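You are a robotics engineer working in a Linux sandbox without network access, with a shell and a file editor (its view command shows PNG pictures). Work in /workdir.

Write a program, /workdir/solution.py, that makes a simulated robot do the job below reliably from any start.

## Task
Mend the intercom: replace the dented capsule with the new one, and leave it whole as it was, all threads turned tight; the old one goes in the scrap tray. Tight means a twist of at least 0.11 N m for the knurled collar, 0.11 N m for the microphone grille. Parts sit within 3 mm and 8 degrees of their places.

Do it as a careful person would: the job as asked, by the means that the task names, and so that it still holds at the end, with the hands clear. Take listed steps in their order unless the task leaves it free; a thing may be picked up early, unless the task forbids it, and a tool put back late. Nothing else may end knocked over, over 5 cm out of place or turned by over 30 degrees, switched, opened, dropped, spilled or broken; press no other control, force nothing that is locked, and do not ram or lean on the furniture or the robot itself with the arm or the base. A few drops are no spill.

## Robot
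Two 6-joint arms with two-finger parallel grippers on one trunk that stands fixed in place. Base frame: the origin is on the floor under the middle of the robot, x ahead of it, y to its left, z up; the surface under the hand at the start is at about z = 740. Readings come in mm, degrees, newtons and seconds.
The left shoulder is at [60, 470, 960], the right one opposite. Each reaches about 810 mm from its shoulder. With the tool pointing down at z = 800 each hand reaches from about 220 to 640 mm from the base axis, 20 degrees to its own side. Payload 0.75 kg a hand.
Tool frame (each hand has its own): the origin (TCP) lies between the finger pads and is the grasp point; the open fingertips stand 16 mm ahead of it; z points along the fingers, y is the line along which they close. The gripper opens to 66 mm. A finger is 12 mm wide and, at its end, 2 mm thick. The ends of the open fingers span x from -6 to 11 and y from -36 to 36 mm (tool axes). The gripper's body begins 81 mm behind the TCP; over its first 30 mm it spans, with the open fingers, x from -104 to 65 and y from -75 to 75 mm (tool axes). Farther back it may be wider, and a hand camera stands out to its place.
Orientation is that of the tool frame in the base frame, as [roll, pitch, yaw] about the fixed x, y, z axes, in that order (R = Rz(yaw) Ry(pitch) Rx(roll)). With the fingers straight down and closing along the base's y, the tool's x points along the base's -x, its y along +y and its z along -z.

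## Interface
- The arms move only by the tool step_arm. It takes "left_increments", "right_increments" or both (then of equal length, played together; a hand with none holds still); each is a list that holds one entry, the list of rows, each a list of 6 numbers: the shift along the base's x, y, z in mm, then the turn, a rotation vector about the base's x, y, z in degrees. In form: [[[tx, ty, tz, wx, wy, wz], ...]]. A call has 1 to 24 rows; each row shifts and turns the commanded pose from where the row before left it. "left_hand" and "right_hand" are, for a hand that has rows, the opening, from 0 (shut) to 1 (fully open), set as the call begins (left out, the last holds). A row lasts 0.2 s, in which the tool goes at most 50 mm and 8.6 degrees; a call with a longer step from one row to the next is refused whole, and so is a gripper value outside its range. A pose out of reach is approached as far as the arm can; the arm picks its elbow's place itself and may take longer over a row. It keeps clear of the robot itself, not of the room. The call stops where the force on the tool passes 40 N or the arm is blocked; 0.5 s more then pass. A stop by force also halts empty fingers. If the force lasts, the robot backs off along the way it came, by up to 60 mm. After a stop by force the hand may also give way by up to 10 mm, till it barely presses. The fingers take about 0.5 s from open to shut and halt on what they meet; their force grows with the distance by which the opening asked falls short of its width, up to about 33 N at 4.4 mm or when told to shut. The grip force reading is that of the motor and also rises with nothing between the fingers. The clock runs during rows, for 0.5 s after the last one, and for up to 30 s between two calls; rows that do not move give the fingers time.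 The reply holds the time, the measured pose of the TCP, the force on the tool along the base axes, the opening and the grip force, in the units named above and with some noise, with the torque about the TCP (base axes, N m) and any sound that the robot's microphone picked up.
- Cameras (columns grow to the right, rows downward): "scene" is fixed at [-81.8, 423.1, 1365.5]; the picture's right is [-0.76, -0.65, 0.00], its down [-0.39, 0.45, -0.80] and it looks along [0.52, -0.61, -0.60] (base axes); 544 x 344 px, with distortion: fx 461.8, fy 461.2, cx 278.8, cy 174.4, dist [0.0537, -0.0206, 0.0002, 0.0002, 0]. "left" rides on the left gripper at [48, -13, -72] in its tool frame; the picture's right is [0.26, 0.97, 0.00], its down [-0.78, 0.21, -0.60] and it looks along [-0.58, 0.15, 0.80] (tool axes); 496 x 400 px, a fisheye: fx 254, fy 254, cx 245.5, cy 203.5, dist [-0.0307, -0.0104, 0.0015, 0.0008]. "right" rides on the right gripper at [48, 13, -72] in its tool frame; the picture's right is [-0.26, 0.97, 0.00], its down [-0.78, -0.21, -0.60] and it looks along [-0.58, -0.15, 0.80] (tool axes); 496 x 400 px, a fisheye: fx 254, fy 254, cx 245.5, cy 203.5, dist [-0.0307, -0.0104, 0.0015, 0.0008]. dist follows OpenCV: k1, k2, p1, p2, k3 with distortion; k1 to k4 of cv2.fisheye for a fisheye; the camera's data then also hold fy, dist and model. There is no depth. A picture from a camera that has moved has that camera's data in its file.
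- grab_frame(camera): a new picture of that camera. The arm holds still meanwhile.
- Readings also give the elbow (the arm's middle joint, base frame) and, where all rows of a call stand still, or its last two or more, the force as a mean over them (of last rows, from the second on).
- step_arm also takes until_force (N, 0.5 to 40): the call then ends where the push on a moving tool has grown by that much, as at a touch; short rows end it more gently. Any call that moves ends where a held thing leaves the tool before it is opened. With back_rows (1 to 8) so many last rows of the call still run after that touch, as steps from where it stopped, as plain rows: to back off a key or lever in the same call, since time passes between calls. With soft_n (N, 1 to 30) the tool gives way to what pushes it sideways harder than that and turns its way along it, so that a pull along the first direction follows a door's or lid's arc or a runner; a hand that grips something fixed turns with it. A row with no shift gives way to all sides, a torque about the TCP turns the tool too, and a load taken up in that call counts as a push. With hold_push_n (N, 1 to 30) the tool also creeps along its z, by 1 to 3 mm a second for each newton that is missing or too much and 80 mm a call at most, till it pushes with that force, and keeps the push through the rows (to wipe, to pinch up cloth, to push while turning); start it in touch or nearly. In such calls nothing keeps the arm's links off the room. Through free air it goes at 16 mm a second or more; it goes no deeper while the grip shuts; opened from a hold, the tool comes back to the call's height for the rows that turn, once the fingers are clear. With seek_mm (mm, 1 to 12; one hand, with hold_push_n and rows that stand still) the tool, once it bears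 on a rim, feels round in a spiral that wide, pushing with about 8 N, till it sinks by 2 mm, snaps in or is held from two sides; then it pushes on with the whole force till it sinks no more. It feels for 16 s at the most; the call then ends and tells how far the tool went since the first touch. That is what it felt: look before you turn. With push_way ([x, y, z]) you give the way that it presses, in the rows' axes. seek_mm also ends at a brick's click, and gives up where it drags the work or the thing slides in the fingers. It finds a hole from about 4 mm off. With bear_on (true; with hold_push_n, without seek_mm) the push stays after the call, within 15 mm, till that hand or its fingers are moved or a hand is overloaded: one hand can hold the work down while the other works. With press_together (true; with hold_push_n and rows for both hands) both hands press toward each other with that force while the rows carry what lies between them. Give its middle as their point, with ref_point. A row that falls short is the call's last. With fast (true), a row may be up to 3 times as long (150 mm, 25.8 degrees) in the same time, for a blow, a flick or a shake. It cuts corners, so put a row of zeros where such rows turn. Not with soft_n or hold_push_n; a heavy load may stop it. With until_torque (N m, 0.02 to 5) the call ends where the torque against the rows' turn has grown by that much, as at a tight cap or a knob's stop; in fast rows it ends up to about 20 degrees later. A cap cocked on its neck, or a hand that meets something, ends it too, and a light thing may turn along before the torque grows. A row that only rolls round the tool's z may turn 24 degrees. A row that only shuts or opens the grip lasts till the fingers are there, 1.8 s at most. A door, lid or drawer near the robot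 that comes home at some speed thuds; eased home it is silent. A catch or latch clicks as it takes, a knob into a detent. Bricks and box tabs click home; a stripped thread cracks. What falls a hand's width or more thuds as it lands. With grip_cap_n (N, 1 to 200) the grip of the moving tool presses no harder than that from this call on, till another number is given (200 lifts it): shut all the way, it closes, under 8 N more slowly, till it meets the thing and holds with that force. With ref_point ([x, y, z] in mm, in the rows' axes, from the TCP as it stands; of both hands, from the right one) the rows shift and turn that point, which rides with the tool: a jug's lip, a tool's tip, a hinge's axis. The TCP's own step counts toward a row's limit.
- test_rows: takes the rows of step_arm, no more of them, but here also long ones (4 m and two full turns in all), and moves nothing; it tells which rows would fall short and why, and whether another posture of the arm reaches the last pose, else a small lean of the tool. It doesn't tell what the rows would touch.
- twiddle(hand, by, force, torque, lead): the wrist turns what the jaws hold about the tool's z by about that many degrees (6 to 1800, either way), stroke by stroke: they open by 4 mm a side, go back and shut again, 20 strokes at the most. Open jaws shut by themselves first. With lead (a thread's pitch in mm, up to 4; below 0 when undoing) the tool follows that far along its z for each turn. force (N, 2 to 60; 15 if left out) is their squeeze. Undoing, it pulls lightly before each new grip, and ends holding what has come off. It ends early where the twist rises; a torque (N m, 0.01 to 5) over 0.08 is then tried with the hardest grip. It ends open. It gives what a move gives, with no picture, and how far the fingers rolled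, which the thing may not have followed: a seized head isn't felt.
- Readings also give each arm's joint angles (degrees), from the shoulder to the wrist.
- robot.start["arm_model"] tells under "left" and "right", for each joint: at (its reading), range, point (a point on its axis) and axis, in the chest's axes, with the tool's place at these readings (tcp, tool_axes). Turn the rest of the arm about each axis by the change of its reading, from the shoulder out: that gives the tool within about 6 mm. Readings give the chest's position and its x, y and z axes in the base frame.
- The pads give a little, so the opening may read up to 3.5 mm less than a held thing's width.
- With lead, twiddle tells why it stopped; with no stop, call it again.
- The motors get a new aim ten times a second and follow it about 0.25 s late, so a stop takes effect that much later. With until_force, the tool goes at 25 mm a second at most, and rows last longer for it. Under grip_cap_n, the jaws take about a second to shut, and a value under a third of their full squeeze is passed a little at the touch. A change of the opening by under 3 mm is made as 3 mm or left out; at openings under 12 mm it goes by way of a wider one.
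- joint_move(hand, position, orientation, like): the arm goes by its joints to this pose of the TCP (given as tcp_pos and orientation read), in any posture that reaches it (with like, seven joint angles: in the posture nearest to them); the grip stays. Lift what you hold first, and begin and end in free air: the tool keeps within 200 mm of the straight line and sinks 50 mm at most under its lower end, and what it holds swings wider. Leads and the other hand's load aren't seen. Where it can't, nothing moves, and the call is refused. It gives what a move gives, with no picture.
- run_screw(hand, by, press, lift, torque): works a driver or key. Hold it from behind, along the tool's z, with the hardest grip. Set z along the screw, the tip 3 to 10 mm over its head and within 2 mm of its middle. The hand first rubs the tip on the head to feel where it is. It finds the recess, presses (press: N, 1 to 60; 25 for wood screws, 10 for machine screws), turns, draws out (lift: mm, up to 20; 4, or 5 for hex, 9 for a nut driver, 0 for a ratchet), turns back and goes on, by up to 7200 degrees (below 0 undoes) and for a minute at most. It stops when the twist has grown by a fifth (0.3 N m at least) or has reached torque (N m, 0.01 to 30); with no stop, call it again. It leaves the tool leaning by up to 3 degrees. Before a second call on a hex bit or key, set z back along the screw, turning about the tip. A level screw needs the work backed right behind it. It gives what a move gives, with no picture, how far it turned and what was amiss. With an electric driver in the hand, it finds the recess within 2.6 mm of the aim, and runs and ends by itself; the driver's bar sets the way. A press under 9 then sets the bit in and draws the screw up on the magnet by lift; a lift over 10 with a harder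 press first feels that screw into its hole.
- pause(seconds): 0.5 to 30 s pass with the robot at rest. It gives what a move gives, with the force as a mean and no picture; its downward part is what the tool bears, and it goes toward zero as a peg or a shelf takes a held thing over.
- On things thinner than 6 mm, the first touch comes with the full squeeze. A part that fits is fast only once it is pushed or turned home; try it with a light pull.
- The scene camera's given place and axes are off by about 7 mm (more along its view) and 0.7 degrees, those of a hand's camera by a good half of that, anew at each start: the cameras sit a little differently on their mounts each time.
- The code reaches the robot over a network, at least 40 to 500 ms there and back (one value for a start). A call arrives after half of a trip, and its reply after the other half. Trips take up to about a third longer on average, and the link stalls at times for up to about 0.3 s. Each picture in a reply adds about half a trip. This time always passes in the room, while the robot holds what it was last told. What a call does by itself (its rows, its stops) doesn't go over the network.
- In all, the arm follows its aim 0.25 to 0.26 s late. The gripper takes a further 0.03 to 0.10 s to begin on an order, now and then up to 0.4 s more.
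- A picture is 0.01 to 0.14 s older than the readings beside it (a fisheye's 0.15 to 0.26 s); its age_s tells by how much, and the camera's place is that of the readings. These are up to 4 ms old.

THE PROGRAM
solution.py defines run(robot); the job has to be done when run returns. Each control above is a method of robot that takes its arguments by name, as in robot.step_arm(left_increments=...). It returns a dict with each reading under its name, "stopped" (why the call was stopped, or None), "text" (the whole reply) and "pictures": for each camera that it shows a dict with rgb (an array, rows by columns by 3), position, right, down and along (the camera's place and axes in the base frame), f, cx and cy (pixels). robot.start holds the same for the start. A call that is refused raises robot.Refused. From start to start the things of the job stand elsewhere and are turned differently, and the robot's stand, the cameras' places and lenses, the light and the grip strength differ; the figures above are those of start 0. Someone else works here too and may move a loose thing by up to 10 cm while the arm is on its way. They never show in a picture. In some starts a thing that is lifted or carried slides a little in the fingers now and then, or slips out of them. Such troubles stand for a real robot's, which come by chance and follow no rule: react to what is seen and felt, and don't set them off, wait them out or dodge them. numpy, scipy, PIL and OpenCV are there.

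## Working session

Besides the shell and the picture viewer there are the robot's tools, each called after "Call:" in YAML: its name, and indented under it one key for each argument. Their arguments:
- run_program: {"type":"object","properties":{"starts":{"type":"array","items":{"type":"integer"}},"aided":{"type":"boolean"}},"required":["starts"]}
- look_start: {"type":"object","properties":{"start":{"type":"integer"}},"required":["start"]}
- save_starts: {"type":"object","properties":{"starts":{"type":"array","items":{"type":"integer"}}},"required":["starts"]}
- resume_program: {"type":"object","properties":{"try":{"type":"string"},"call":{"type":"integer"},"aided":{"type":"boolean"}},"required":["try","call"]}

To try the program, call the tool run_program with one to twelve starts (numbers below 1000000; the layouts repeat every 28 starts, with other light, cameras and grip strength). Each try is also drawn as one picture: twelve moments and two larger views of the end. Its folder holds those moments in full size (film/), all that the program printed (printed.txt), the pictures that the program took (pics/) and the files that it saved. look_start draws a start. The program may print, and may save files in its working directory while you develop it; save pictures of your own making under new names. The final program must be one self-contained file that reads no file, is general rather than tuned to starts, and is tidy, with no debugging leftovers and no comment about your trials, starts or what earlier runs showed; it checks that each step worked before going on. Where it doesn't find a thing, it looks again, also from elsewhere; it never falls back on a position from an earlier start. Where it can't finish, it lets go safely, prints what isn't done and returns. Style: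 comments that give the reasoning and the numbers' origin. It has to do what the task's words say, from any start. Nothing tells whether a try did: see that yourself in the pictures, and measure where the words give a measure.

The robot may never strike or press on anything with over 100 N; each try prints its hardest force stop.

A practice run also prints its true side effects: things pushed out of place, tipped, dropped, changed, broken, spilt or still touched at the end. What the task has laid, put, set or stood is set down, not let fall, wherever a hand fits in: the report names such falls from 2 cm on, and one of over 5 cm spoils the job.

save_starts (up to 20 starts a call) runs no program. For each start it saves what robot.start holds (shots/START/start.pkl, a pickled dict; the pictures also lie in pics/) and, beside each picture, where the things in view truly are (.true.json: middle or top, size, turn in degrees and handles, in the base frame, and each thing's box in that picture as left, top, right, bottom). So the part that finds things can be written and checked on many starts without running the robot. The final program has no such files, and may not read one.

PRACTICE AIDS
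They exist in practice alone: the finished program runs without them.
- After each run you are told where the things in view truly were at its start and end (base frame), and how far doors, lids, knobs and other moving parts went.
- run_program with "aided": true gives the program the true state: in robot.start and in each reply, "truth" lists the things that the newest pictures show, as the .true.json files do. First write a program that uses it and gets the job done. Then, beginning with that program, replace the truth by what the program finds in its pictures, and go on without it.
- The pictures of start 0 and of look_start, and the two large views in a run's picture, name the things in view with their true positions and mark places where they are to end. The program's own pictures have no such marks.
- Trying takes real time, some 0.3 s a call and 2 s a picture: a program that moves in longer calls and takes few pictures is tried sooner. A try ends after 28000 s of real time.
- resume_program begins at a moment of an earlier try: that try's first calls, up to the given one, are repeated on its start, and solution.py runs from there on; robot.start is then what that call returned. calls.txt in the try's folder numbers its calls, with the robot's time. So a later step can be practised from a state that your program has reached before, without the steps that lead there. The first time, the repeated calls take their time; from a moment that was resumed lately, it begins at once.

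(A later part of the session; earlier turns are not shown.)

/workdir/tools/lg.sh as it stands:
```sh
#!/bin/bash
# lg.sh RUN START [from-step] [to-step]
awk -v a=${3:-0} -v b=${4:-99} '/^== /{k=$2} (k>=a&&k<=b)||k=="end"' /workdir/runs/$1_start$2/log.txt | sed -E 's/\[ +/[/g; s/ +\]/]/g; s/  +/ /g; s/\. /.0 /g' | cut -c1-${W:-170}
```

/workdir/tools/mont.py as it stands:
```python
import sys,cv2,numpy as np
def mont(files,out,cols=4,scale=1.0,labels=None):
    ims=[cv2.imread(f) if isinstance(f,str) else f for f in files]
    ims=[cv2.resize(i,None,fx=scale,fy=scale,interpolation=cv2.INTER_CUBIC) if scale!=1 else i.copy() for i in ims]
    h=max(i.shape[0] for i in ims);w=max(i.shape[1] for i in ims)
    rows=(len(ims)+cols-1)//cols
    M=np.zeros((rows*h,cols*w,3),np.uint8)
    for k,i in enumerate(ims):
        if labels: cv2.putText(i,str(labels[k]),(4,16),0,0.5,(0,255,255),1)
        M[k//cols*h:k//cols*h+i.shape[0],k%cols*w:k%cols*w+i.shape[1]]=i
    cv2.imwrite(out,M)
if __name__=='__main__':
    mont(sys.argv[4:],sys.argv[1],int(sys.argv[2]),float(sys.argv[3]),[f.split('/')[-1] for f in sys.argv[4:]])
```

```bash
cd /workdir && for s in 18 21; do echo "#### $s"; W=150 tools/lg.sh 065 $s 20 | grep -v -E "^ *(File|return|r=f|raise|~~|Traceback|self\.|job\.|_, )" | grep -E "==|!!|inspect|choose|dropped|>>|located" | awk '!s[$0]++' | cut -c1-150 | head -75; done
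```

```text
#### 18
== end 290 543.9 [interco 352 -200 778 y-55 t0] [shock r 302 -95 752 y-42 t0] [pop fil 479 -86 751 y-137 t180] [new cap 415 -330 763 y-69 t0] [knurled
!! 290 done 290 544
== 20 drop grille call 290
 choose 0 [381.2 -20.0 777.3] yaw 55 lean 0
!! 296 Trying again, since the grille is not where it was.
 309 inspect new ca [416.4 -326.8 756.5] -> [416.8 -326.5 755.5] tilt 1 gap 0 0.65 [new cap 415 -330 763 y-69 t0]
 320 inspect grille [381.1 -20.0 767.8] -> [380.4 -19.2 767.9] tilt 1 gap -1 0.75 [microph 379 -18 768 y71 t0]
 325 inspect pop fi [479.5 -87.0 748.3] -> [479.3 -87.2 748.1] tilt 180 gap -2 0.87 [pop fil 479 -86 751 y-137 t180]
 330 inspect knurle [469.4 -200.0 749.5] -> [467.7 -200.8 747.9] tilt 1 gap -2 0.81 [knurled 468 -200 750 y-4 t0]
 336 inspect dented+shock [304.7 -94.5 754.8] -> [305.1 -97.8 752.] tilt 1 gap -3 0.81 [dented 303 -94 755 y-42 t0]
 choose 5 [380.0 -19.1 777.5] yaw -5 lean 0
 >> 363 step_arm heard: thud
 dropped at [430.9 -461.1 866.4]
 375 inspect new ca [416.8 -326.5 755.5] -> [416.6 -326.3 756.] tilt 1 gap 1 0.65 [new cap 415 -330 763 y-69 t0]
 380 inspect pop fi [479.3 -87.2 748.1] -> [479.3 -86.5 753.6] tilt 0 gap 3 0.89 [pop fil 479 -86 751 y-137 t180]
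 385 inspect knurle [467.7 -200.8 747.9] -> [467.3 -200.2 746.5] tilt 1 gap -3 0.82 [knurled 468 -200 750 y-4 t0]
 391 inspect dented+shock [305.1 -97.8 752.] -> [305.4 -97.7 751.6] tilt 1 gap -3 0.80 [dented 303 -94 755 y-42 t0]
 401 inspect grille [430.6 -461.2 768.2] -> none [microph 455 -592 768 y-57 t180]
 409 inspect grille [457.5 -595.1 764.9] -> [459.1 -593.0 766.1] tilt 0 gap -2 0.75 [microph 455 -592 768 y-57 t180]
 409 located grille [459.1 -593.0 766.1] [-0.3 -0.4] 0.75 [microph 455 -592 768 y-57 t180]
== 21 drop knurled collar call 409
 choose 3 [467.5 -200.3 756.8] yaw 34 lean 0
 dropped at [483.6 -463.5 854.1]
 445 inspect new ca [416.6 -326.3 756.] -> [416.3 -326.7 756.6] tilt 1 gap 1 0.64 [new cap 415 -330 763 y-69 t0]
 450 inspect pop fi [479.3 -86.5 753.6] -> [479.5 -86.9 754.4] tilt 0 gap 4 0.88 [pop fil 479 -86 751 y-137 t180]
 456 inspect dented+shock [305.4 -97.7 751.6] -> [305.6 -98.1 751.] tilt 1 gap -4 0.84 [dented 303 -94 755 y-42 t0]
 462 inspect grille [459.1 -593.0 766.1] -> [459.0 -592.9 765.7] tilt 1 gap -3 0.73 [microph 455 -592 768 y-57 t180]
 467 inspect knurle [483.3 -463.4 749.4] -> [546.8 -457.1 746.4] tilt 179 gap -3 0.82 [knurled 544 -458 750 y-49 t180]
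 choose 10 [548.6 -463.3 756.] yaw -73 lean 36
 choose 241 [324.5 -689.8 763.8] yaw -131 lean -56
 518 inspect knurle [320.2 -696.6 757.6] -> [310.2 -690.6 757.5] tilt 91 gap -0 0.82 [knurled 310 -690 758 y-45 t90]
 choose 0 [306.1 -694.7 766.4] yaw -134 lean 36
 choose 150 [349.2 -666.2 753.7] yaw 56 lean -56
 575 inspect knurle [352.3 -661.5 749.5] -> [351.5 -673.3 749.] tilt 0 gap -1 0.85 [knurled 351 -673 750 y-136 t0]
== 22 drop pop filter call 575
 choose 0 [481.6 -84.9 765.6] yaw 42 lean 0
!! 592 Trying again, since the arm does not get to its place.
 605 inspect new ca [416.3 -326.7 756.6] -> [416.2 -327.3 757.4] tilt 1 gap 2 0.68 [new cap 415 -330 763 y-69 t0]
 610 inspect pop fi [479.5 -86.9 754.4] -> [479.5 -87.0 754.4] tilt 0 gap 4 0.88 [pop fil 479 -86 751 y-137 t180]
 616 inspect dented+shock [305.6 -98.1 751.] -> [305.5 -98.3 750.5] tilt 1 gap -4 0.82 [dented 303 -94 755 y-42 t0]
 621 inspect grille [459.0 -592.9 765.7] -> [459.1 -593.0 766.] tilt 1 gap -2 0.77 [microph 455 -592 768 y-57 t180]
 626 inspect knurle [351.5 -673.3 749.] -> [351.4 -673.1 748.4] tilt 0 gap -1 0.83 [knurled 351 -673 750 y-136 t0]
 choose 3 [482.2 -85.6 765.6] yaw 27 lean 0
 >> 643 step_arm stopped in row 1 (right hand): the held thing left the tool; the commanded pose is now the measured one
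 choose 9 [427.8 -92.1 759.8] yaw 46 lean 7
 670 inspect pop fi [423.7 -95.1 750.6] -> [424.2 -96.4 754.6] tilt 0 gap 4 0.88 
 choose 3 [426.8 -94.9 765.8] yaw 31 lean 0
 dropped at [411.1 -139.4 852.2]
 702 inspect new ca [416.2 -327.3 757.4] -> [416.1 -327.2 757.7] tilt 0 gap 3 0.63 [new cap 415 -330 763 y-69 t0]
 708 inspect dented+shock [305.5 -98.3 750.5] -> [305.6 -98.5 750.5] tilt 1 gap -4 0.84 [dented 303 -94 755 y-42 t0]
 714 inspect grille [459.1 -593.0 766.] -> [455.3 -591.5 768.2] tilt 179 gap 0 0.77 [microph 455 -592 768 y-57 t180]
 719 inspect knurle [351.4 -673.1 748.4] -> [351.3 -673.0 749.1] tilt 0 gap -0 0.83 [knurled 351 -673 750 y-136 t0]
 725 inspect pop fi [408.2 -142.1 750.5] -> [437.8 -114.0 748.9] tilt 179 gap -2 0.84 [pop fil 436 -112 751 y-106 t180]
 choose 60 [440.0 -111.9 759.7] yaw 43 lean 0
 >> 746 step_arm stopped in row 1 (right hand): the held thing left the tool; the commanded pose is now the measured one
 choose 1464 [395.1 -483.7 759.9] yaw 87 lean 1
 777 inspect pop fi [396.0 -484.2 750.5] -> [397.2 -485.8 749.] tilt 180 gap -1 0.89 [pop fil 396 -486 751 y-62 t180]
 choose 1 [405.9 -483.9 755.9] yaw 12 lean 36
 >> 798 step_arm stopped in row 1 (right hand): the held thing left the tool; the commanded pose is now the measured one
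 choose 4594 [395.3 -478.3 762.8] yaw -93 lean -53
 830 inspect pop fi [394.9 -485.8 756.7] -> [386.9 -484.5 757.3] tilt 90 gap 0 0.66 [pop fil 387 -484 757 y174 t90]
 choose 60 [386.5 -487.7 768.3] yaw -96 lean 0
 >> 849 step_arm stopped in row 1 (right hand): the held thing left the tool; the commanded pose is now the measured one
 choose 1488 [395.1 -483.7 767.3] yaw 87 lean -1
 880 inspect pop fi [394.5 -483.9 756.7] -> [396.2 -485.4 755.2] tilt 89 gap -2 0.62 [pop fil 395 -485 757 y-3 t90]
 choose 60 [396.2 -482.2 766.2] yaw 89 lean 0
 >> 899 step_arm stopped in row 1 (right hand): the held thing left the tool; the commanded pose is now the measured one
 choose 1488 [395.1 -482.3 766.] yaw 87 lean 3
 929 inspect pop fi [395.5 -484.9 756.7] -> [398.1 -486.8 753.2] tilt 90 gap -4 0.73 [pop fil 396 -486 757 y-4 t90]
 choose 60 [398.2 -483.6 764.2] yaw 88 lean 0
 >> 949 step_arm stopped in row 1 (right hand): the held thing left the tool; the commanded pose is now the measured one
 choose 1488 [395.1 -483.5 765.8] yaw 87 lean -1
 980 inspect pop fi [398.9 -484.4 756.7] -> [404.3 -487.8 749.1] tilt 91 gap -8 0.80 [pop fil 399 -486 757 y-3 t90]
 choose 60 [404.5 -484.6 760.1] yaw 88 lean 0
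 >> 999 step_arm stopped in row 1 (right hand): the held thing left the tool; the commanded pose is now the measured one
#### 21
== end 235 433.8 [interco 390 -153 778 y-117 t0] [shock r 501 -395 752 y179 t0] [new cap 440 -327 763 y83 t0] [knurled 395 -411 750 y-67 t0] [microph 
!! 235 done 235 434
== 20 drop grille call 235
 choose 0 [288.6 -80.6 777.2] yaw 60 lean 0
 dropped at [328.3 -53.9 862.2]
 266 inspect new ca [444.4 -326.3 757.1] -> [442.5 -326.3 760.3] tilt 1 gap 6 0.75 [new cap 440 -327 763 y83 t0]
 271 inspect pop fi [275.7 -199.0 750.] -> [275.0 -197.8 749.9] tilt 0 gap -0 0.96 [pop fil 274 -197 751 y-49 t0]
 276 inspect knurle [395.1 -410.2 748.8] -> [395.3 -410.2 749.7] tilt 1 gap 1 0.87 [knurled 395 -411 750 y-67 t0]
 281 inspect dented+shock [501.1 -395.1 754.2] -> [502.0 -394.0 753.4] tilt 1 gap -1 0.82 [dented 501 -395 755 y178 t0]
 291 inspect grille [328.2 -53.9 767.6] -> none [microph 228 50 768 y110 t180]
 300 inspect grille [230.8 48.6 766.1] -> [232.0 48.8 766.2] tilt 179 gap -1 0.82 [microph 228 50 768 y110 t180]
 300 located grille [232.0 48.8 766.2] [139.2 112.4] 0.82 [microph 228 50 768 y110 t180]
 choose 6 [238.2 46.8 776.6] yaw -18 lean 36
!! 313 Trying again, since the grille is not where it was.
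 326 inspect new ca [442.5 -326.3 760.3] -> [443.3 -326.2 759.1] tilt 0 gap 4 0.74 [new cap 440 -327 763 y83 t0]
 331 inspect pop fi [275.0 -197.8 749.9] -> [275.2 -197.7 749.4] tilt 0 gap -1 0.95 [pop fil 274 -197 751 y-49 t0]
 336 inspect knurle [395.3 -410.2 749.7] -> [395.4 -410.0 749.6] tilt 1 gap 1 0.85 [knurled 395 -411 750 y-67 t0]
 341 inspect dented+shock [502.0 -394.0 753.4] -> [502.0 -394.0 753.9] tilt 1 gap -0 0.81 [dented 501 -395 755 y178 t0]
 347 inspect grille [232.0 48.8 766.2] -> [232.0 48.5 765.6] tilt 179 gap -2 0.84 [microph 228 50 768 y110 t180]
 choose 10 [234.8 42.8 776.] yaw -63 lean 36
!! 371 Trying again, since the grille is not where it was.
 384 inspect new ca [443.3 -326.2 759.1] -> [443.0 -326.2 759.3] tilt 0 gap 5 0.74 [new cap 440 -327 763 y83 t0]
 389 inspect pop fi [275.2 -197.7 749.4] -> [275.2 -197.7 749.2] tilt 0 gap -1 0.95 [pop fil 274 -197 751 y-49 t0]
 394 inspect knurle [395.4 -410.0 749.6] -> [395.0 -410.0 749.7] tilt 0 gap 1 0.86 [knurled 395 -411 750 y-67 t0]
 399 inspect dented+shock [502.0 -394.0 753.9] -> [501.6 -394.0 754.2] tilt 1 gap -0 0.83 [dented 501 -395 755 y178 t0]
 405 inspect grille [232.0 48.5 765.6] -> [232.0 49.1 766.5] tilt 179 gap -1 0.81 [microph 228 50 768 y110 t180]
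 choose 17 [238.1 47.1 776.9] yaw -18 lean 36
!! 419 Trying again, since the grille is not where it was.
 432 inspect new ca [443.0 -326.2 759.3] -> [442.5 -326.0 760.3] tilt 0 gap 6 0.76 [new cap 440 -327 763 y83 t0]
 437 inspect pop fi [275.2 -197.7 749.2] -> [275.2 -197.6 749.7] tilt 0 gap -0 0.96 [pop fil 274 -197 751 y-49 t0]
 442 inspect knurle [395.0 -410.0 749.7] -> [395.3 -410.1 749.8] tilt 1 gap 1 0.88 [knurled 395 -411 750 y-67 t0]
 447 inspect dented+shock [501.6 -394.0 754.2] -> [502.5 -393.8 753.1] tilt 1 gap -1 0.82 [dented 501 -395 755 y178 t0]
 453 inspect grille [232.0 49.1 766.5] -> [231.8 48.5 765.7] tilt 179 gap -2 0.78 [microph 228 50 768 y110 t180]
 choose 29 [237.2 44.9 776.1] yaw -33 lean 36
!! 464 Trying again, since the grille is not where it was.
 476 inspect new ca [442.5 -326.0 760.3] -> [442.5 -326.2 760.] tilt 0 gap 5 0.76 [new cap 440 -327 763 y83 t0]
 481 inspect pop fi [275.2 -197.6 749.7] -> [275.1 -197.7 750.2] tilt 0 gap 0 0.96 [pop fil 274 -197 751 y-49 t0]
 486 inspect knurle [395.3 -410.1 749.8] -> [395.0 -409.9 749.9] tilt 1 gap 1 0.86 [knurled 395 -411 750 y-67 t0]
 491 inspect dented+shock [502.5 -393.8 753.1] -> [502.2 -393.9 753.5] tilt 1 gap -1 0.81 [dented 501 -395 755 y178 t0]
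 497 inspect grille [231.8 48.5 765.7] -> [232.0 49.0 765.9] tilt 179 gap -2 0.79 [microph 228 50 768 y110 t180]
 choose 13 [236.3 44.2 776.3] yaw -48 lean 36
!! 511 Trying again, since the grille is not where it was.
 523 inspect new ca [442.5 -326.2 760.] -> [442.9 -326.2 759.5] tilt 0 gap 5 0.73 [new cap 440 -327 763 y83 t0]
 528 inspect pop fi [275.1 -197.7 750.2] -> [275.2 -197.8 750.] tilt 0 gap 0 0.96 [pop fil 274 -197 751 y-49 t0]
 533 inspect knurle [395.0 -409.9 749.9] -> [395.1 -410.0 749.5] tilt 1 gap 1 0.88 [knurled 395 -411 750 y-67 t0]
 538 inspect dented+shock [502.2 -393.9 753.5] -> [502.3 -394.1 753.1] tilt 1 gap -1 0.83 [dented 501 -395 755 y178 t0]
 544 inspect grille [232.0 49.0 765.9] -> [231.6 47.9 764.8] tilt 179 gap -3 0.81 [microph 228 50 768 y110 t180]
 choose 20 [237.7 45.9 775.1] yaw -18 lean 36
!! 556 Trying again, since the grille is not where it was.
 569 inspect new ca [442.9 -326.2 759.5] -> [443.3 -326.0 758.8] tilt 0 gap 4 0.79 [new cap 440 -327 763 y83 t0]
 574 inspect pop fi [275.2 -197.8 750.] -> [274.9 -197.6 749.9] tilt 0 gap -0 0.96 [pop fil 274 -197 751 y-49 t0]
 579 inspect knurle [395.1 -410.0 749.5] -> [395.1 -410.2 749.7] tilt 0 gap 1 0.86 [knurled 395 -411 750 y-67 t0]
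 584 inspect dented+shock [502.3 -394.1 753.1] -> [502.0 -394.0 753.6] tilt 1 gap -1 0.82 [dented 501 -395 755 y178 t0]
 590 inspect grille [231.6 47.9 764.8] -> [231.7 48.6 766.1] tilt 179 gap -2 0.81 [microph 228 50 768 y110 t180]
 choose 16 [237.8 46.6 776.5] yaw -18 lean 36
!! 602 Trying again, since the grille is not where it was.
 615 inspect new ca [443.3 -326.0 758.8] -> [442.4 -326.4 760.4] tilt 1 gap 6 0.79 [new cap 440 -327 763 y83 t0]
 620 inspect pop fi [274.9 -197.6 749.9] -> [275.2 -197.8 750.] tilt 0 gap 0 0.96 [pop fil 274 -197 751 y-49 t0]
 625 inspect knurle [395.1 -410.2 749.7] -> [395.2 -409.8 749.7] tilt 1 gap 1 0.85 [knurled 395 -411 750 y-67 t0]
 630 inspect dented+shock [502.0 -394.0 753.6] -> [502.4 -393.9 753.2] tilt 0 gap -1 0.80 [dented 501 -395 755 y178 t0]
 636 inspect grille [231.7 48.6 766.1] -> [231.7 48.6 766.1] tilt 179 gap -2 0.80 [microph 228 50 768 y110 t180]
 choose 49 [236.0 43.8 776.5] yaw -48 lean 36
!! 650 FAILED 0 grille Lost('the grille is not where it was')
== 21 drop knurled collar call 652
 choose 0 [395.3 -409.8 760.] yaw 10 lean 0
 dropped at [394.2 -384.3 855.2]
 682 inspect new ca [442.4 -326.4 760.4] -> [443.0 -326.3 759.2] tilt 0 gap 5 0.77 [new cap 440 -327 763 y83 t0]
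 687 inspect pop fi [275.2 -197.8 750.] -> [275.1 -197.8 749.7] tilt 0 gap -0 0.96 [pop fil 274 -197 751 y-49 t0]
 692 inspect dented+shock [502.4 -393.9 753.2] -> [502.0 -393.8 753.8] tilt 0 gap -0 0.82 [dented 501 -395 755 y178 t0]
 697 inspect knurle [395.0 -384.2 748.8] -> [378.4 -378.8 749.9] tilt 179 gap 1 0.80 [knurled 379 -379 750 y112 t180]
 choose 6 [380.2 -385.1 759.5] yaw -74 lean 36
 choose 23 [412.2 -551.5 763.3] yaw -104 lean -55
 743 inspect knurle [410.8 -560.9 757.] -> [397.8 -557.0 754.4] tilt 93 gap -3 0.82 [knurled 396 -558 758 y-19 t90]
 choose 0 [396.1 -562.5 763.3] yaw -107 lean 36
 choose 220 [410.0 -473.2 753.5] yaw 90 lean -57
```

```bash
cd /workdir && grep -c "left the tool" runs/064_*/log.txt; W=200 tools/lg.sh 065 18 22 22 | sed -n 1,60p | grep -v inspect; sed -n 636,648p runs/065_start18/calls.txt | cut -c1-250
```

```text
runs/064_start12/log.txt:2
runs/064_start13/log.txt:1
runs/064_start15/log.txt:1
runs/064_start16/log.txt:1
runs/064_start17/log.txt:1
runs/064_start22/log.txt:1
runs/064_start23/log.txt:3
runs/064_start26/log.txt:1
== end 290 543.9 [interco 352 -200 778 y-55 t0] [shock r 302 -95 752 y-42 t0] [pop fil 479 -86 751 y-137 t180] [new cap 415 -330 763 y-69 t0] [knurled 468 -200 750 y-4 t0] [microph 379 -18 768 y71 t0]
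!! 290 done 290 544
== 22 drop pop filter call 575
 choose 0 [481.6 -84.9 765.6] yaw 42 lean 0
 582 see pop fi [480.3 -87.2 744.9] d [0.9 -0.3 1.3] tilt [0.0 -0.] 0.89 0.85
 586 see pop fi [480.9 -87.2 744.2] d [0.6 0.0 -0.8] tilt [0.0 -0.] 0.97 0.88
!! 592 Trying again, since the arm does not get to its place.
 601 see mic [354.3 -201.7 739.6] d [0.3 0.7 0.3] tilt [0.2 0.6] 0.85 0.84
 601 sit new capsule [-0.0 -0.1 1.6] 0.19 0.3
 610 sit dented capsule [-0.1 -0.0 1.1] 0.28 0.27
 choose 3 [482.2 -85.6 765.6] yaw 27 lean 0
 633 see pop fi [480.8 -87.5 744.4] d [1.3 -0.5 0.8] tilt [-0.0 -0.] 0.88 0.83
 635 see pop fi [481.1 -87.2 744.1] d [0.3 0.3 -0.4] tilt [-0.0 -0.] 0.90 0.85
 642 see pop fi [480.7 -87.4 744.4] d [-0.4 -0.2 0.4] tilt [-0.0 -0.1] 0.78 0.79
 >> 643 step_arm stopped in row 1 (right hand): the held thing left the tool; the commanded pose is now the measured one
 646 shut pop fi [3.1 0.0 21.8] w 30.9 p [484.0 -86.9 765.1] q [-2.0 73.0 20.2]
 648 held pop fi [1.4 -0.0 20.5] -7.3 w 30.9 <[-1.5 -0.2 -0.2] -0 0.74 0.80> <[-1.7 -0.1 -1.3] -7 0.98 0.92> [pop fil 481 -88 782 y-136 t180]
 choose 9 [427.8 -92.1 759.8] yaw 46 lean 7
 653 held pop fi [1.4 -0.0 20.4] -7.3 w 30.9 <[-0.0 -0.1 -0.] -7 0.92 0.86> <[0.0 -0.1 -0.1] -7 0.91 0.86> [pop fil 425 -94 773 y-118 t173]
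 661 feel False 766.6->756.4 of 756.7 -0.5/3 -0.9/4 -0.5/4 -0.7/4 -0.9/3 -1.1/5 -0.3/7 lat [-1.2 -0.1]
 664 let go pop fi [423.7 -95.1 736.3] [-0.1 0.3]
 choose 3 [426.8 -94.9 765.8] yaw 31 lean 0
 675 see pop fi [424.9 -95.2 744.7] d [0.6 1.2 0.9] tilt [0.0 -0.] 0.88 0.84
 677 see pop fi [424.8 -94.7 744.2] d [-0.0 0.5 -0.5] tilt [0.0 -0.] 0.94 0.87
 682 see pop fi [424.6 -94.6 744.5] d [-0.2 0.1 0.2] tilt [0.0 -0.] 0.79 0.80
 685 shut pop fi [3.5 0.0 21.5] w 30.1 p [428.5 -92.6 768.5] q [-1.8 62.7 20.5]
 687 held pop fi [3.7 -0.0 22.8] -0.1 w 30.1 <[0.2 -0.1 1.3] -0 0.73 0.78> <[0.2 -0.1 0.8] -3 0.88 0.86> [pop fil 424 -94 783 y-120 t180]
 dropped at [411.1 -139.4 852.2]
 698 see mic [354.3 -201.7 739.6] d [0.3 0.9 0.4] tilt [0.2 0.6] 0.86 0.83
 698 sit new capsule [-0.0 -0.0 -1.4] 0.21 0.33
 702 sit dented capsule [-0.0 -0.1 0.5] 0.32 0.29
 choose 60 [440.0 -111.9 759.7] yaw 43 lean 0
 732 see pop fi [437.9 -112.6 760.1] d [-0.0 1.1 0.4] tilt [161.8 -75.5] 0.93 0.89
 735 see pop fi [437.5 -112.0 760.6] d [-0.4 0.6 0.5] tilt [167.8 -62.3] 0.86 0.85
 737 see pop fi [437.0 -112.3 760.7] d [-0.1 -0.2 0.1] tilt [66.9 165.] 0.85 0.84
 744 feel False 770.4->760.0 of 760.7 -1.7/2 -0.4/2 -0.7/1 -0.6/2 -1.0/3 -1.4/2 -0.7/3 lat [-0.2 -0.6]
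 >> 746 step_arm stopped in row 1 (right hand): the held thing left the tool; the commanded pose is now the measured one
 748 shut pop fi [0.6 0.0 -0.7] w 31.1 p [438.2 -112.3 759.4] q [-1.5 60.5 5.6]
 750 held pop fi [1.4 -0.0 -1.3] 179.0 w 31.1 <[0.7 -0.2 -0.6] 179 1.00 0.94> <[1.9 -0.2 -0.6] 174 1.00 0.94> [pop fil 436 -113 776 y-106 t179]
 choose 1464 [395.1 -483.7 759.9] yaw 87 lean 1
 755 held pop fi [1.3 -0.0 -1.2] 179.0 w 31.1 <[-0.0 -0.3 0.1] 179 1.00 0.89> <[0.2 -0.3 0.1] 178 1.00 0.90> [pop fil 390 -486 777 y-62 t178]
 769 feel False 775.8->757.9 of 757.0 -0.1/2 -0.1/3 -0.1/2 -0.1/2 -0.0/2 -0.4/4 -0.2/4 0.4/4 0.9/5 lat [0.9 0.8]
 772 let go pop fi [395.9 -484.2 759.1] [-136.8 116.7]
 choose 1 [405.9 -483.9 755.9] yaw 12 lean 36
 783 see pop fi [397.5 -490.6 762.1] d [0.5 -5.2 2.4] tilt [149.5 96.] 0.92 0.92
 786 see pop fi [397.7 -489.4 762.1] d [0.3 1.2 -0.] tilt [131.9 118.5] 0.93 0.84
 788 see pop fi [397.8 -488.5 761.9] d [-0.1 0.7 -0.2] tilt [173.2 37.2] 1.00 0.93
 796 feel False 768.4->759.5 of 759.2 -0.1/1 0.5/2 0.1/1 0.2/2 0.6/2 0.5/2 0.5/3 0.3/2 lat [-0.5 -0.4]
636 1178.2 s step_arm
637 1179.9 s step_arm
638 1181.5 s step_arm
639 1183.1 s step_arm
640 1184.8 s step_arm
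641 1186.4 s step_arm
642 1186.7 s grab_frame
643 1190.0 s step_arm
644 1191.0 s joint_move
645 1192.1 s step_arm
646 1193.1 s step_arm
647 1195.5 s step_arm
648 1196.0 s grab_frame
```

```bash
cd /workdir && W=200 tools/lg.sh 065 21 20 20 | grep -v inspect | sed -n 1,40p; W=200 tools/lg.sh 065 21 21 21 | grep -v inspect | sed -n 8,60p
```

```text
== end 235 433.8 [interco 390 -153 778 y-117 t0] [shock r 501 -395 752 y179 t0] [new cap 440 -327 763 y83 t0] [knurled 395 -411 750 y-67 t0] [microph 286 -79 768 y-17 t0] [dented 501 -395 755 y178 t0]
!! 235 done 235 434
== 20 drop grille call 235
 choose 0 [288.6 -80.6 777.2] yaw 60 lean 0
 241 see grille [288.9 -80.3 738.3] d [0.2 0.3 -1.] tilt [0.1 -0.] 0.78 0.68
 244 see grille [288.9 -80.4 738.4] d [0.0 -0.2 0.1] tilt [0.1 0.] 0.81 0.86
 246 see grille [288.6 -80.1 738.1] d [-0.2 0.3 -0.3] tilt [0.1 0.] 0.93 0.91
 248 shut grille [-0.7 0.0 37.7] w 49.0 p [288.6 -80.6 775.9] q [-2.3 50.5 2.8]
 250 held grille [-0.3 -0.0 37.8] -0.1 w 49.0 <[0.3 -0.2 0.1] -0 0.84 0.88> <[0.4 -0.2 0.1] 0 0.83 0.87> [microph 285 -79 797 y-17 t0]
 dropped at [328.3 -53.9 862.2]
 262 see mic [391.9 -154.1 738.9] d [0.5 0.1 0.2] tilt [0.0 0.7] 0.87 0.85
 262 sit new capsule [-0.1 -0.0 -2.4] 0.25 0.37
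 276 sit dented capsule [-0.2 0.0 -0.7] 0.29 0.27
 300 located grille [232.0 48.8 766.2] [139.2 112.4] 0.82 [microph 228 50 768 y110 t180]
 choose 6 [238.2 46.8 776.6] yaw -18 lean 36
 307 see grille [229.5 46.3 791.2] d [-3.0 -3.3 -3.4] tilt [171.2 -51.4] 0.87 0.91
 310 see grille [230.0 46.5 790.7] d [-1.0 0.2 -0.5] tilt [85.9 -155.3] 0.97 0.88
 313 see grille [230.1 46.5 791.] d [1.0 0.1 0.3] tilt [124.3 -128.1] 1.00 0.00
!! 313 Trying again, since the grille is not where it was.
 322 see mic [392.0 -154.1 739.1] d [0.4 0.2 0.4] tilt [0.0 0.5] 0.89 0.86
 322 sit new capsule [-0.2 -0.0 0.2] 0.32 0.4
 336 sit dented capsule [-0.2 -0.0 -1.7] 0.33 0.29
 choose 10 [234.8 42.8 776.] yaw -63 lean 36
 354 see grille [226.2 47.0 792.2] d [-6.6 -1.8 -1.9] tilt [121.3 -131.5] 0.88 0.91
 358 see grille [226.6 46.9 791.5] d [-0.7 0.0 -0.7] tilt [43.5 -172.4] 0.96 0.91
 361 see grille [224.1 49.1 786.1] d [-3.2 0.6 -5.2] tilt [115.0 -133.4] 0.57 0.68
 371 see grille [227.2 47.3 791.4] d [4.4 -0.5 5.1] tilt [89.7 -154.1] 1.00 0.00
!! 371 Trying again, since the grille is not where it was.
 380 see mic [392.0 -154.3 739.2] d [0.4 -0.1 0.7] tilt [-0.0 0.6] 0.88 0.86
 380 sit new capsule [-0.2 -0.0 -2.3] 0.34 0.43
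 394 sit dented capsule [-0.2 -0.0 -1.9] 0.39 0.32
 choose 17 [238.1 47.1 776.9] yaw -18 lean 36
 412 see grille [229.8 46.6 791.] d [-2.6 -3.3 -4.] tilt [174.1 -40.3] 0.87 0.90
 417 see grille [230.0 46.6 790.4] d [-1.6 -0.4 -0.6] tilt [98.5 -147.1] 0.98 0.80
 419 see grille [230.2 46.7 790.9] d [1.4 0.8 0.5] tilt [114.9 -136.7] 1.00 0.00
!! 419 Trying again, since the grille is not where it was.
 428 see mic [392.0 -154.6 739.2] d [0.6 -0.2 0.3] tilt [0.0 0.6] 0.90 0.88
 428 sit new capsule [-0.1 -0.0 -2.5] 0.27 0.39
 442 sit dented capsule [-0.2 0.0 -0.6] 0.37 0.31
 choose 29 [237.2 44.9 776.1] yaw -33 lean 36
 666 shut knurle [-0.1 0.0 20.4] w 35.2 p [394.3 -410.9 761.6] q [-3.6 33.9 4.5]
 668 held knurle [-0.8 -0.0 20.7] 0.1 w 35.2 <[-0.7 -0.1 0.2] 0 0.85 0.77> <[-0.8 -0.1 0.3] -0 0.87 0.78> [knurled 395 -411 782 y-67 t0]
 dropped at [394.2 -384.3 855.2]
 678 see mic [391.9 -154.4 739.1] d [0.6 -0.3 0.3] tilt [-0.1 0.6] 0.92 0.88
 678 sit new capsule [-0.1 -0.0 -2.8] 0.26 0.38
 687 sit dented capsule [-0.2 0.0 -1.8] 0.33 0.3
 choose 6 [380.2 -385.1 759.5] yaw -74 lean 36
 703 see knurle [373.8 -377.7 759.5] d [-4.8 1.3 -0.] tilt [-126.4 -125.9] 0.86 0.54
 705 see knurle [374.3 -378.3 759.] d [0.0 -0.4 -0.5] tilt [-86.3 -152.9] 0.77 0.64
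 707 see knurle [374.7 -378.0 759.2] d [0.8 0.1 0.1] tilt [-100.7 -146.9] 0.91 0.71
 714 feel False 766.1->759.0 of 758.5 0.5/2 0.3/2 0.7/2 0.2/2 -0.3/2 0.2/2 0.5/3 lat [0.8 -0.]
 716 shut knurle [6.0 -0.0 4.1] w 35.0 p [377.1 -383.8 758.4] q [43.5 50.5 36.1]
 718 held knurle [5.7 -0.0 2.8] 145.4 w 35.0 <[-0.3 -0.0 -1.3] 145 0.89 0.73> <[-0.3 -0.0 -1.3] 146 0.91 0.73> [knurled 379 -378 779 y111 t179]
 choose 23 [412.2 -551.5 763.3] yaw -104 lean -55
 724 held knurle [5.4 -0.0 3.2] 145.4 w 35.0 <[-0.3 -0.1 0.4] 145 0.82 0.88> <[-0.2 -0.1 0.3] 145 0.85 0.90> [knurled 405 -561 784 y168 t89]
 734 feel True 779.4->768.2 of 747.3 -0.5/2 -0.8/3 -1.1/2 -0.8/1 -0.2/3 -0.3/3 -0.4/3 0.7/4 1.9/9 lat [0.7 -0.1]
 737 let go knurle [413.2 -551.5 761.9] [87.1 -22.6]
 choose 0 [396.1 -562.5 763.3] yaw -107 lean 36
 749 see knurle [396.1 -532.8 742.] d [-5.2 15.2 -13.4] tilt [90.1 -34.4] 0.60 0.70
 752 see knurle [396.0 -541.1 754.3] d [0.3 -8.4 12.8] tilt [89.3 -29.3] 0.79 0.75
 754 see knurle [395.7 -541.3 754.2] d [-0.3 -0.3 -0.1] tilt [88.9 -29.1] 0.78 0.73
 761 feel False 770.2->762.2 of 762.0 -0.0/3 -0.2/2 -0.6/2 0.3/3 -0.0/2 -0.2/2 0.2/3 lat [-0.3 -0.2]
 763 shut knurle [8.6 0.0 16.2] w 34.3 p [390.0 -556.4 760.7] q [45.0 50.0 39.1]
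 765 held knurle [10.5 0.0 10.4] 57.5 w 34.3 <[1.0 -0.1 -3.2] 57 0.76 0.77> <[1.0 0.1 -5.5] 55 0.91 0.74> [knurled 395 -557 787 y-18 t90]
 choose 220 [410.0 -473.2 753.5] yaw 90 lean -57
 771 held knurle [10.7 0.0 10.] 57.5 w 34.3 <[0.2 0.1 -0.4] 57 0.75 0.66> <[-0.7 0.1 0.2] 55 0.84 0.69> [knurled 416 -474 781 y118 t2]
 781 feel True 769.3->757.0 of 737.5 -0.7/3 -0.4/3 -0.5/3 -0.3/3 -0.4/2 -0.5/2 -0.8/2 -0.2/3 0.7/8 lat [0.4 -0.3]
 784 let go knurle [410.2 -470.4 742.6] [-0.1 0.1]
== end [interco 390 -153 778 y-117 t0] [shock r 550 -444 752 y-177 t0] [pop fil 291 -210 751 y79 t0] [new cap 555 -513 752 y-170 t98] [knurled 401 -429 750 y66 t0] [microph 228 50 768 y110 t180] [dent
```

```bash
cd /workdir && W=200 tools/lg.sh 065 18 4 4 | head -50;  W=200 tools/lg.sh 065 18 20 20 | head -8; W=200 tools/lg.sh 065 21 22 30 | grep -B6 -A2 "was stopped" | grep -v inspect | head -40
```

```text
== 4 take off the pop filter call 103 t 196 [interco 352 -200 778 y-55 t0]
 108 see mic [354.4 -201.7 739.7] d [4.0 0.1 -0.4] tilt [-0.1 0.2] 0.86 0.76
 110 see mic [354.1 -201.1 739.7] d [-0.4 0.3 -0.1] tilt [0.0 0.1] 0.90 0.76
 114 see mic [353.8 -201.1 739.7] d [-0.2 0.0 0.] tilt [0.0 0.1] 0.85 0.76
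 117 shut pop fi [2.8 -0.0 22.1] w 33.3 p [356.2 -198.8 849.7] q [-1.5 56.1 5.3]
 121 lift [11.0 0.] 0.91
 123 held pop fi [3.0 -0.0 22.2] -0.2 w 33.3 <[0.2 -0.2 0.1] -0 0.93 0.95> <[0.1 -0.2 -0.3] -2 0.93 0.95> [pop fil 351 -200 860 y-57 t1]
 123 see mic [354.0 -201.4 739.7] d [0.1 -0.6 0.] tilt [0.3 0.1] 0.91 0.68
 choose 2 [473.0 -199.8 761.9] yaw 3 lean 0
 >> 126 step_arm stopped in row 9 (right hand): the held thing left the tool; the commanded pose is now the measured one
!! 127 Trying again, since the arm was stopped on its way.
 135 see mic [353.9 -201.5 739.6] d [0.3 0.2 -0.] tilt [0.3 0.4] 0.65 0.63
 >> 136 step_arm heard: thud
 139 inspect new ca [416.3 -327.3 755.2] -> [416.4 -326.8 756.5] tilt 1 gap 1 0.66 [new cap 415 -330 763 y-69 t0]
 150 inspect grille [395.5 -95.6 768.2] -> none [microph 379 -18 768 y71 t0]
 159 inspect grille [381.4 -20.8 759.1] -> [381.1 -20.0 767.8] tilt 0 gap -0 0.54 [microph 379 -18 768 y71 t0]
 159 located grille [381.1 -20.0 767.8] [-0.1 -0.4] 0.54 [microph 379 -18 768 y71 t0]
 159 sit pop filter [-0.1 -0.0 1.4] 0.33 0.44
 169 inspect pop fi [470.5 -201.4 750.5] -> none [pop fil 479 -86 751 y-137 t180]
 178 inspect pop fi [480.8 -90.5 754.2] -> [479.5 -87.0 748.3] tilt 180 gap -2 0.88 [pop fil 479 -86 751 y-137 t180]
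 178 located pop filter [479.5 -87.0 748.3] [-118.4 135.3] 0.88 [pop fil 479 -86 751 y-137 t180]
== end 290 543.9 [interco 352 -200 778 y-55 t0] [shock r 302 -95 752 y-42 t0] [pop fil 479 -86 751 y-137 t180] [new cap 415 -330 763 y-69 t0] [knurled 468 -200 750 y-4 t0] [microph 379 -18 768 y71 t0]
!! 290 done 290 544
== end [interco 352 -200 778 y-55 t0] [shock r 420 -227 753 y149 t99] [new cap 289 -721 755 y-129 t0] [knurled 378 -625 750 y-43 t0] [microph 451 -578 768 y-116 t180] [dented 419 -230 752 y153 t100] [
== end 290 543.9 [interco 352 -200 778 y-55 t0] [shock r 302 -95 752 y-42 t0] [pop fil 479 -86 751 y-137 t180] [new cap 415 -330 763 y-69 t0] [knurled 468 -200 750 y-4 t0] [microph 379 -18 768 y71 t0]
!! 290 done 290 544
== 20 drop grille call 290
 choose 0 [381.2 -20.0 777.3] yaw 55 lean 0
 296 see grille [380.8 -19.4 739.7] d [-0.5 0.6 0.4] tilt [0.0 -0.] 0.62 0.46
!! 296 Trying again, since the grille is not where it was.
 305 see mic [354.2 -201.8 739.6] d [0.2 1.0 0.2] tilt [0.1 0.7] 0.88 0.85
 305 sit new capsule [-0.0 -0.1 2.2] 0.25 0.33
 975 see mic [392.0 -154.4 739.] d [0.6 -0.2 0.3] tilt [-0.0 0.5] 0.78 0.68
 choose 1 [519.7 -485.1 759.8] yaw -17 lean 36
 >> 996 step_arm right hand out of reach, approached as far as the arm can: row 5 (row 5: joint 2 at its end (1 is at the shoulder); short by 8.0 mm and 0.0 degrees)
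!! 997 Trying again, since the arm was stopped on its way.
 1006 see mic [392.1 -154.2 739.2] d [0.8 0.3 0.7] tilt [-0.1 0.5] 0.77 0.67
 choose 3 [519.5 -481.4 759.6] yaw 13 lean 36
 >> 1027 step_arm right hand out of reach, approached as far as the arm can: row 7 (row 7: joint 2 at its end (1 is at the shoulder); short by 6.0 mm and 0.0 degrees)
!! 1028 Trying again, since the arm was stopped on its way.
 1036 see mic [392.3 -154.0 739.2] d [1.3 0.2 0.7] tilt [-0.0 0.7] 0.76 0.67
 choose 5 [519.6 -483.4 760.1] yaw -2 lean 36
 >> 1057 step_arm right hand out of reach, approached as far as the arm can: row 5 (row 5: joint 2 at its end (1 is at the shoulder); short by 7.0 mm and 0.0 degrees)
!! 1058 Trying again, since the arm was stopped on its way.
 1067 see mic [391.9 -154.3 739.1] d [1.2 0.2 0.4] tilt [-0.1 0.7] 0.76 0.67
```

```bash
cd /workdir && cat tools/cr2.py; cat tools/lib.py; cat tools/ev.py; cd tools && python3 cr2.py 130 2 3 065:18:grille:296,159,320
```

```text
"""cr2.py half scale cols RUN:START:name:n1,n2 ...   crops centred on the true place of a thing"""
from lib import *
half,s,cols=int(sys.argv[1]),float(sys.argv[2]),int(sys.argv[3]); ims=[]; labs=[]
for a in sys.argv[4:]:
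    run,st,name,ns=a.split(':')
    for n in ns.split(','):
        v=lv(f'/workdir/runs/{run}_start{st}/{n}'); v.hidden[:]=False
        T=[t for t in v.truth or [] if name in t['name'] and 'centre' in t]
        c=v.project(np.array(T[0]['centre'],float)) if T else v.project(v.tool[1]+v.tool[0][:,2]*25)
        ims.append(overlay(v,[],s,half,centre=np.clip(c,0,450),gamma=.7)); labs.append(f"{n} t{T[0]['tilt'] if T else '?'}")
mont(ims,'/workdir/pics/m1.png',cols,labels=labs)
import sys,pickle,glob,json,os; sys.path.insert(0,'/workdir/tools')
from mont import mont
import numpy as np
def source(upto='p99'):
    s=''.join(open(f).read() for f in sorted(glob.glob('/workdir/dev/p[0-9][0-9]_*.py')) if os.path.basename(f)<upto+'z')
    if '@@FINGERS@@' in s: s=s.replace('@@FINGERS@@',str(np.round(pickle.load(open('/workdir/tools/fing.pkl','rb'))[0],2).tolist()))
    return s
exec(compile(source(),'solution','exec'))
np.set_printoptions(precision=2,suppress=True,linewidth=160)
def rpy(o): return Rotation.from_euler('xyz',o,degrees=True).as_matrix()
def ld(f): return pickle.load(open(f if f.endswith('.pkl') else f+'.pkl','rb'))
def mount_of(start,h):
    m=Mount(h); d=ld(f'/workdir/shots/{start}/start'); m.q=m.calibrate([(d['pictures'][h],66.)]); return m
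def view_of(f,m,h='right'):
    d=ld(f); return m.view(d['pictures'][h],d[h+'_gripper_width'],rpy(d[h+'_orientation']),np.array(d[h+'_tcp_pos'])),d
def overlay(view,bodies,s=3,half=70,centre=None,gamma=.7,others=(),dots=True):
    bodies=bodies if isinstance(bodies,(list,tuple)) else [bodies]
    im=(255*(view.rgb[:,:,::-1]/255.)**gamma).astype('uint8'); im[view.hidden]=im[view.hidden]*.6+np.array([60,0,0])
    U=[b.outline(view,[o for o in list(bodies)+list(others) if o is not b],4)[1] for b in bodies]
    A=np.concatenate(U) if U else np.zeros((0,2))
    c=np.round(centre if centre is not None else (A.min(0)+A.max(0))/2 if len(A) else (248,200)).astype(int)
    im=cv2.copyMakeBorder(im,300,300,300,300,0)[c[1]-half+300:c[1]+half+300,c[0]-half+300:c[0]+half+300]
    im=cv2.resize(im,None,fx=s,fy=s,interpolation=cv2.INTER_CUBIC)
    if dots:
      for u,col in zip(U,[(0,255,0),(255,0,255),(255,255,0)]*3):
        for p in u: cv2.circle(im,tuple(np.round(((p-c+half+.5)*s-.5)*8).astype(int)),5,col,-1,cv2.LINE_AA,3)
    return im
def lv(f):
    d=pickle.load(open(f if f.endswith('.view') else f+'.view','rb')); v=View.__new__(View); v.__dict__.update(d)
    v.rgb=v.rgb.astype(np.float32); v.smooth=cv2.GaussianBlur(v.rgb,(0,0),0.6); v.maps={}
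    if 'grey' not in d:
        n=int(f.split('_start')[1].split('/')[0])
        if n not in GREY: GREY[n]=mount_of(n,'right').grey
        v.grey=GREY[n]
    log=np.log(v.smooth+6); v.tint=(np.dstack([log[...,0]-log[...,1],log[...,2]-log[...,1],log.mean(2)])-v.grey).astype(np.float32)
    return v
GREY={}
class FakeRobot:
    def __init__(s,n): s.start=ld(f'/workdir/shots/{n}/start')
def truth(n):
    out={}
    for f in glob.glob(f'/workdir/shots/{n}/pics/*.true.json'):
        for t in json.load(open(f))['things']:
            if 'centre' in t: out[t['name']]=t
    return out
def crops(run,start,tags,half=80,s=2,cols=6,dz=25):
    ims=[]
    for t in tags:
        v=lv(f'/workdir/runs/{run}_start{start}/{t}'); v.hidden[:]=False
        ims.append(overlay(v,[],s,half,centre=v.project(v.tool[1]+v.tool[0][:,2]*dz),gamma=.6))
    mont(ims,'/workdir/pics/m1.png',cols,labels=list(tags))
def state(f,n=None):
    G=globals(); n=int(f.split('_start')[1].split('/')[0]) if n is None else n; rb=FakeRobot(n)
    class U(pickle.Unpickler):
        def persistent_load(s,k): return rb if k=='robot' else G[k]
    job,k,c,keep=U(open(f,'rb')).load(); rb.start.update(keep); return job
def tmap(job,pts=(),name='/workdir/pics/m1.png'):
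    T=job.table; im=np.zeros(GRID.shape[:2]+(3,),np.uint8)
    for v in job.views:
        for c in range(3):
            a,sh=from_above(v,v.rgb[...,2-c],T.z); im[...,c]=np.where(sh,np.maximum(a,im[...,c]),im[...,c])
    im=(255*(im/255.)**.6).astype('uint8'); im[T.free]=im[T.free]*.6+[0,70,0]
    lf=T.off_leaflet(GRID+UP*T.z)<0; im[lf]=im[lf]*.6+[0,0,100]
    for p in pts: i=np.round((p-GRID[0,0])[:2]/CELL).astype(int); im[i[0],i[1]]=(255,255,0)
    return cv2.resize(im[::-1,::-1],None,fx=3,fy=3,interpolation=cv2.INTER_NEAREST)
"""Scores find() on the pictures that inspect took, against the truth."""
from lib import *
import re
from multiprocessing import Pool
NAMES={'grille':(GRILLE,'grille'),'pop fi':(FILTER,'filter'),'knurle':(COLLAR,'collar'),'new ca':(NEW,'new cap'),'dented+shock':([(OLD,0),(RING,9)],'dented')}
cases=[];seen=set()
for d in sorted(glob.glob('/workdir/runs/065_*')):
    for n,name,x,y,z in re.findall(r'(\d+) inspect ([a-z +]+?) +\[ *(\S+) +(\S+) +(\S+?) *\]',open(d+'/log.txt').read()):
        if name not in sys.argv[1].split(','): continue
        T=[t for t in pickle.load(open(f'{d}/{n}.view','rb'))['truth'] or [] if NAMES[name][1] in t['name'] and 'centre' in t]
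        if not T: continue
        key=(d,name,tuple(np.array(T[0]['centre'])//4),T[0]['tilt']//20)
        if key in seen or np.hypot(T[0]['centre'][0]-float(x),T[0]['centre'][1]-float(y))>45: continue
        seen.add(key); cases.append((d,n,name,np.array([x,y,z],float),T[0]))
def one(c):
    d,n,name,p,T=c; v=lv(f'{d}/{n}'); F=find(v,NAMES[name][0],740.,lambda q:norm(flat(q-p))<50)
    o=f"{d[-2:]} {n} {name[:4]} t{T['tilt']} y{T['yaw']:.0f}:"
    for way in (1,-1):
        B=[b for b in F if round(b.axis[2])==way][:1]
        for b in B: o+=f" {'U' if way>0 else 'H'} {b.match:.2f} g{b.lowest()-740:.0f}"+(f" m{gaping(v,b):.2f}" if way<0 and b.stack[0][0].mouth else '')
    for b in [b for b in F if round(b.axis[2])==0][:2]: o+=f" S {b.match:.2f} h{heading(b.axis):.0f}"
    return o
with Pool(2) as P: print('\n'.join(P.map(one,cases)))
```

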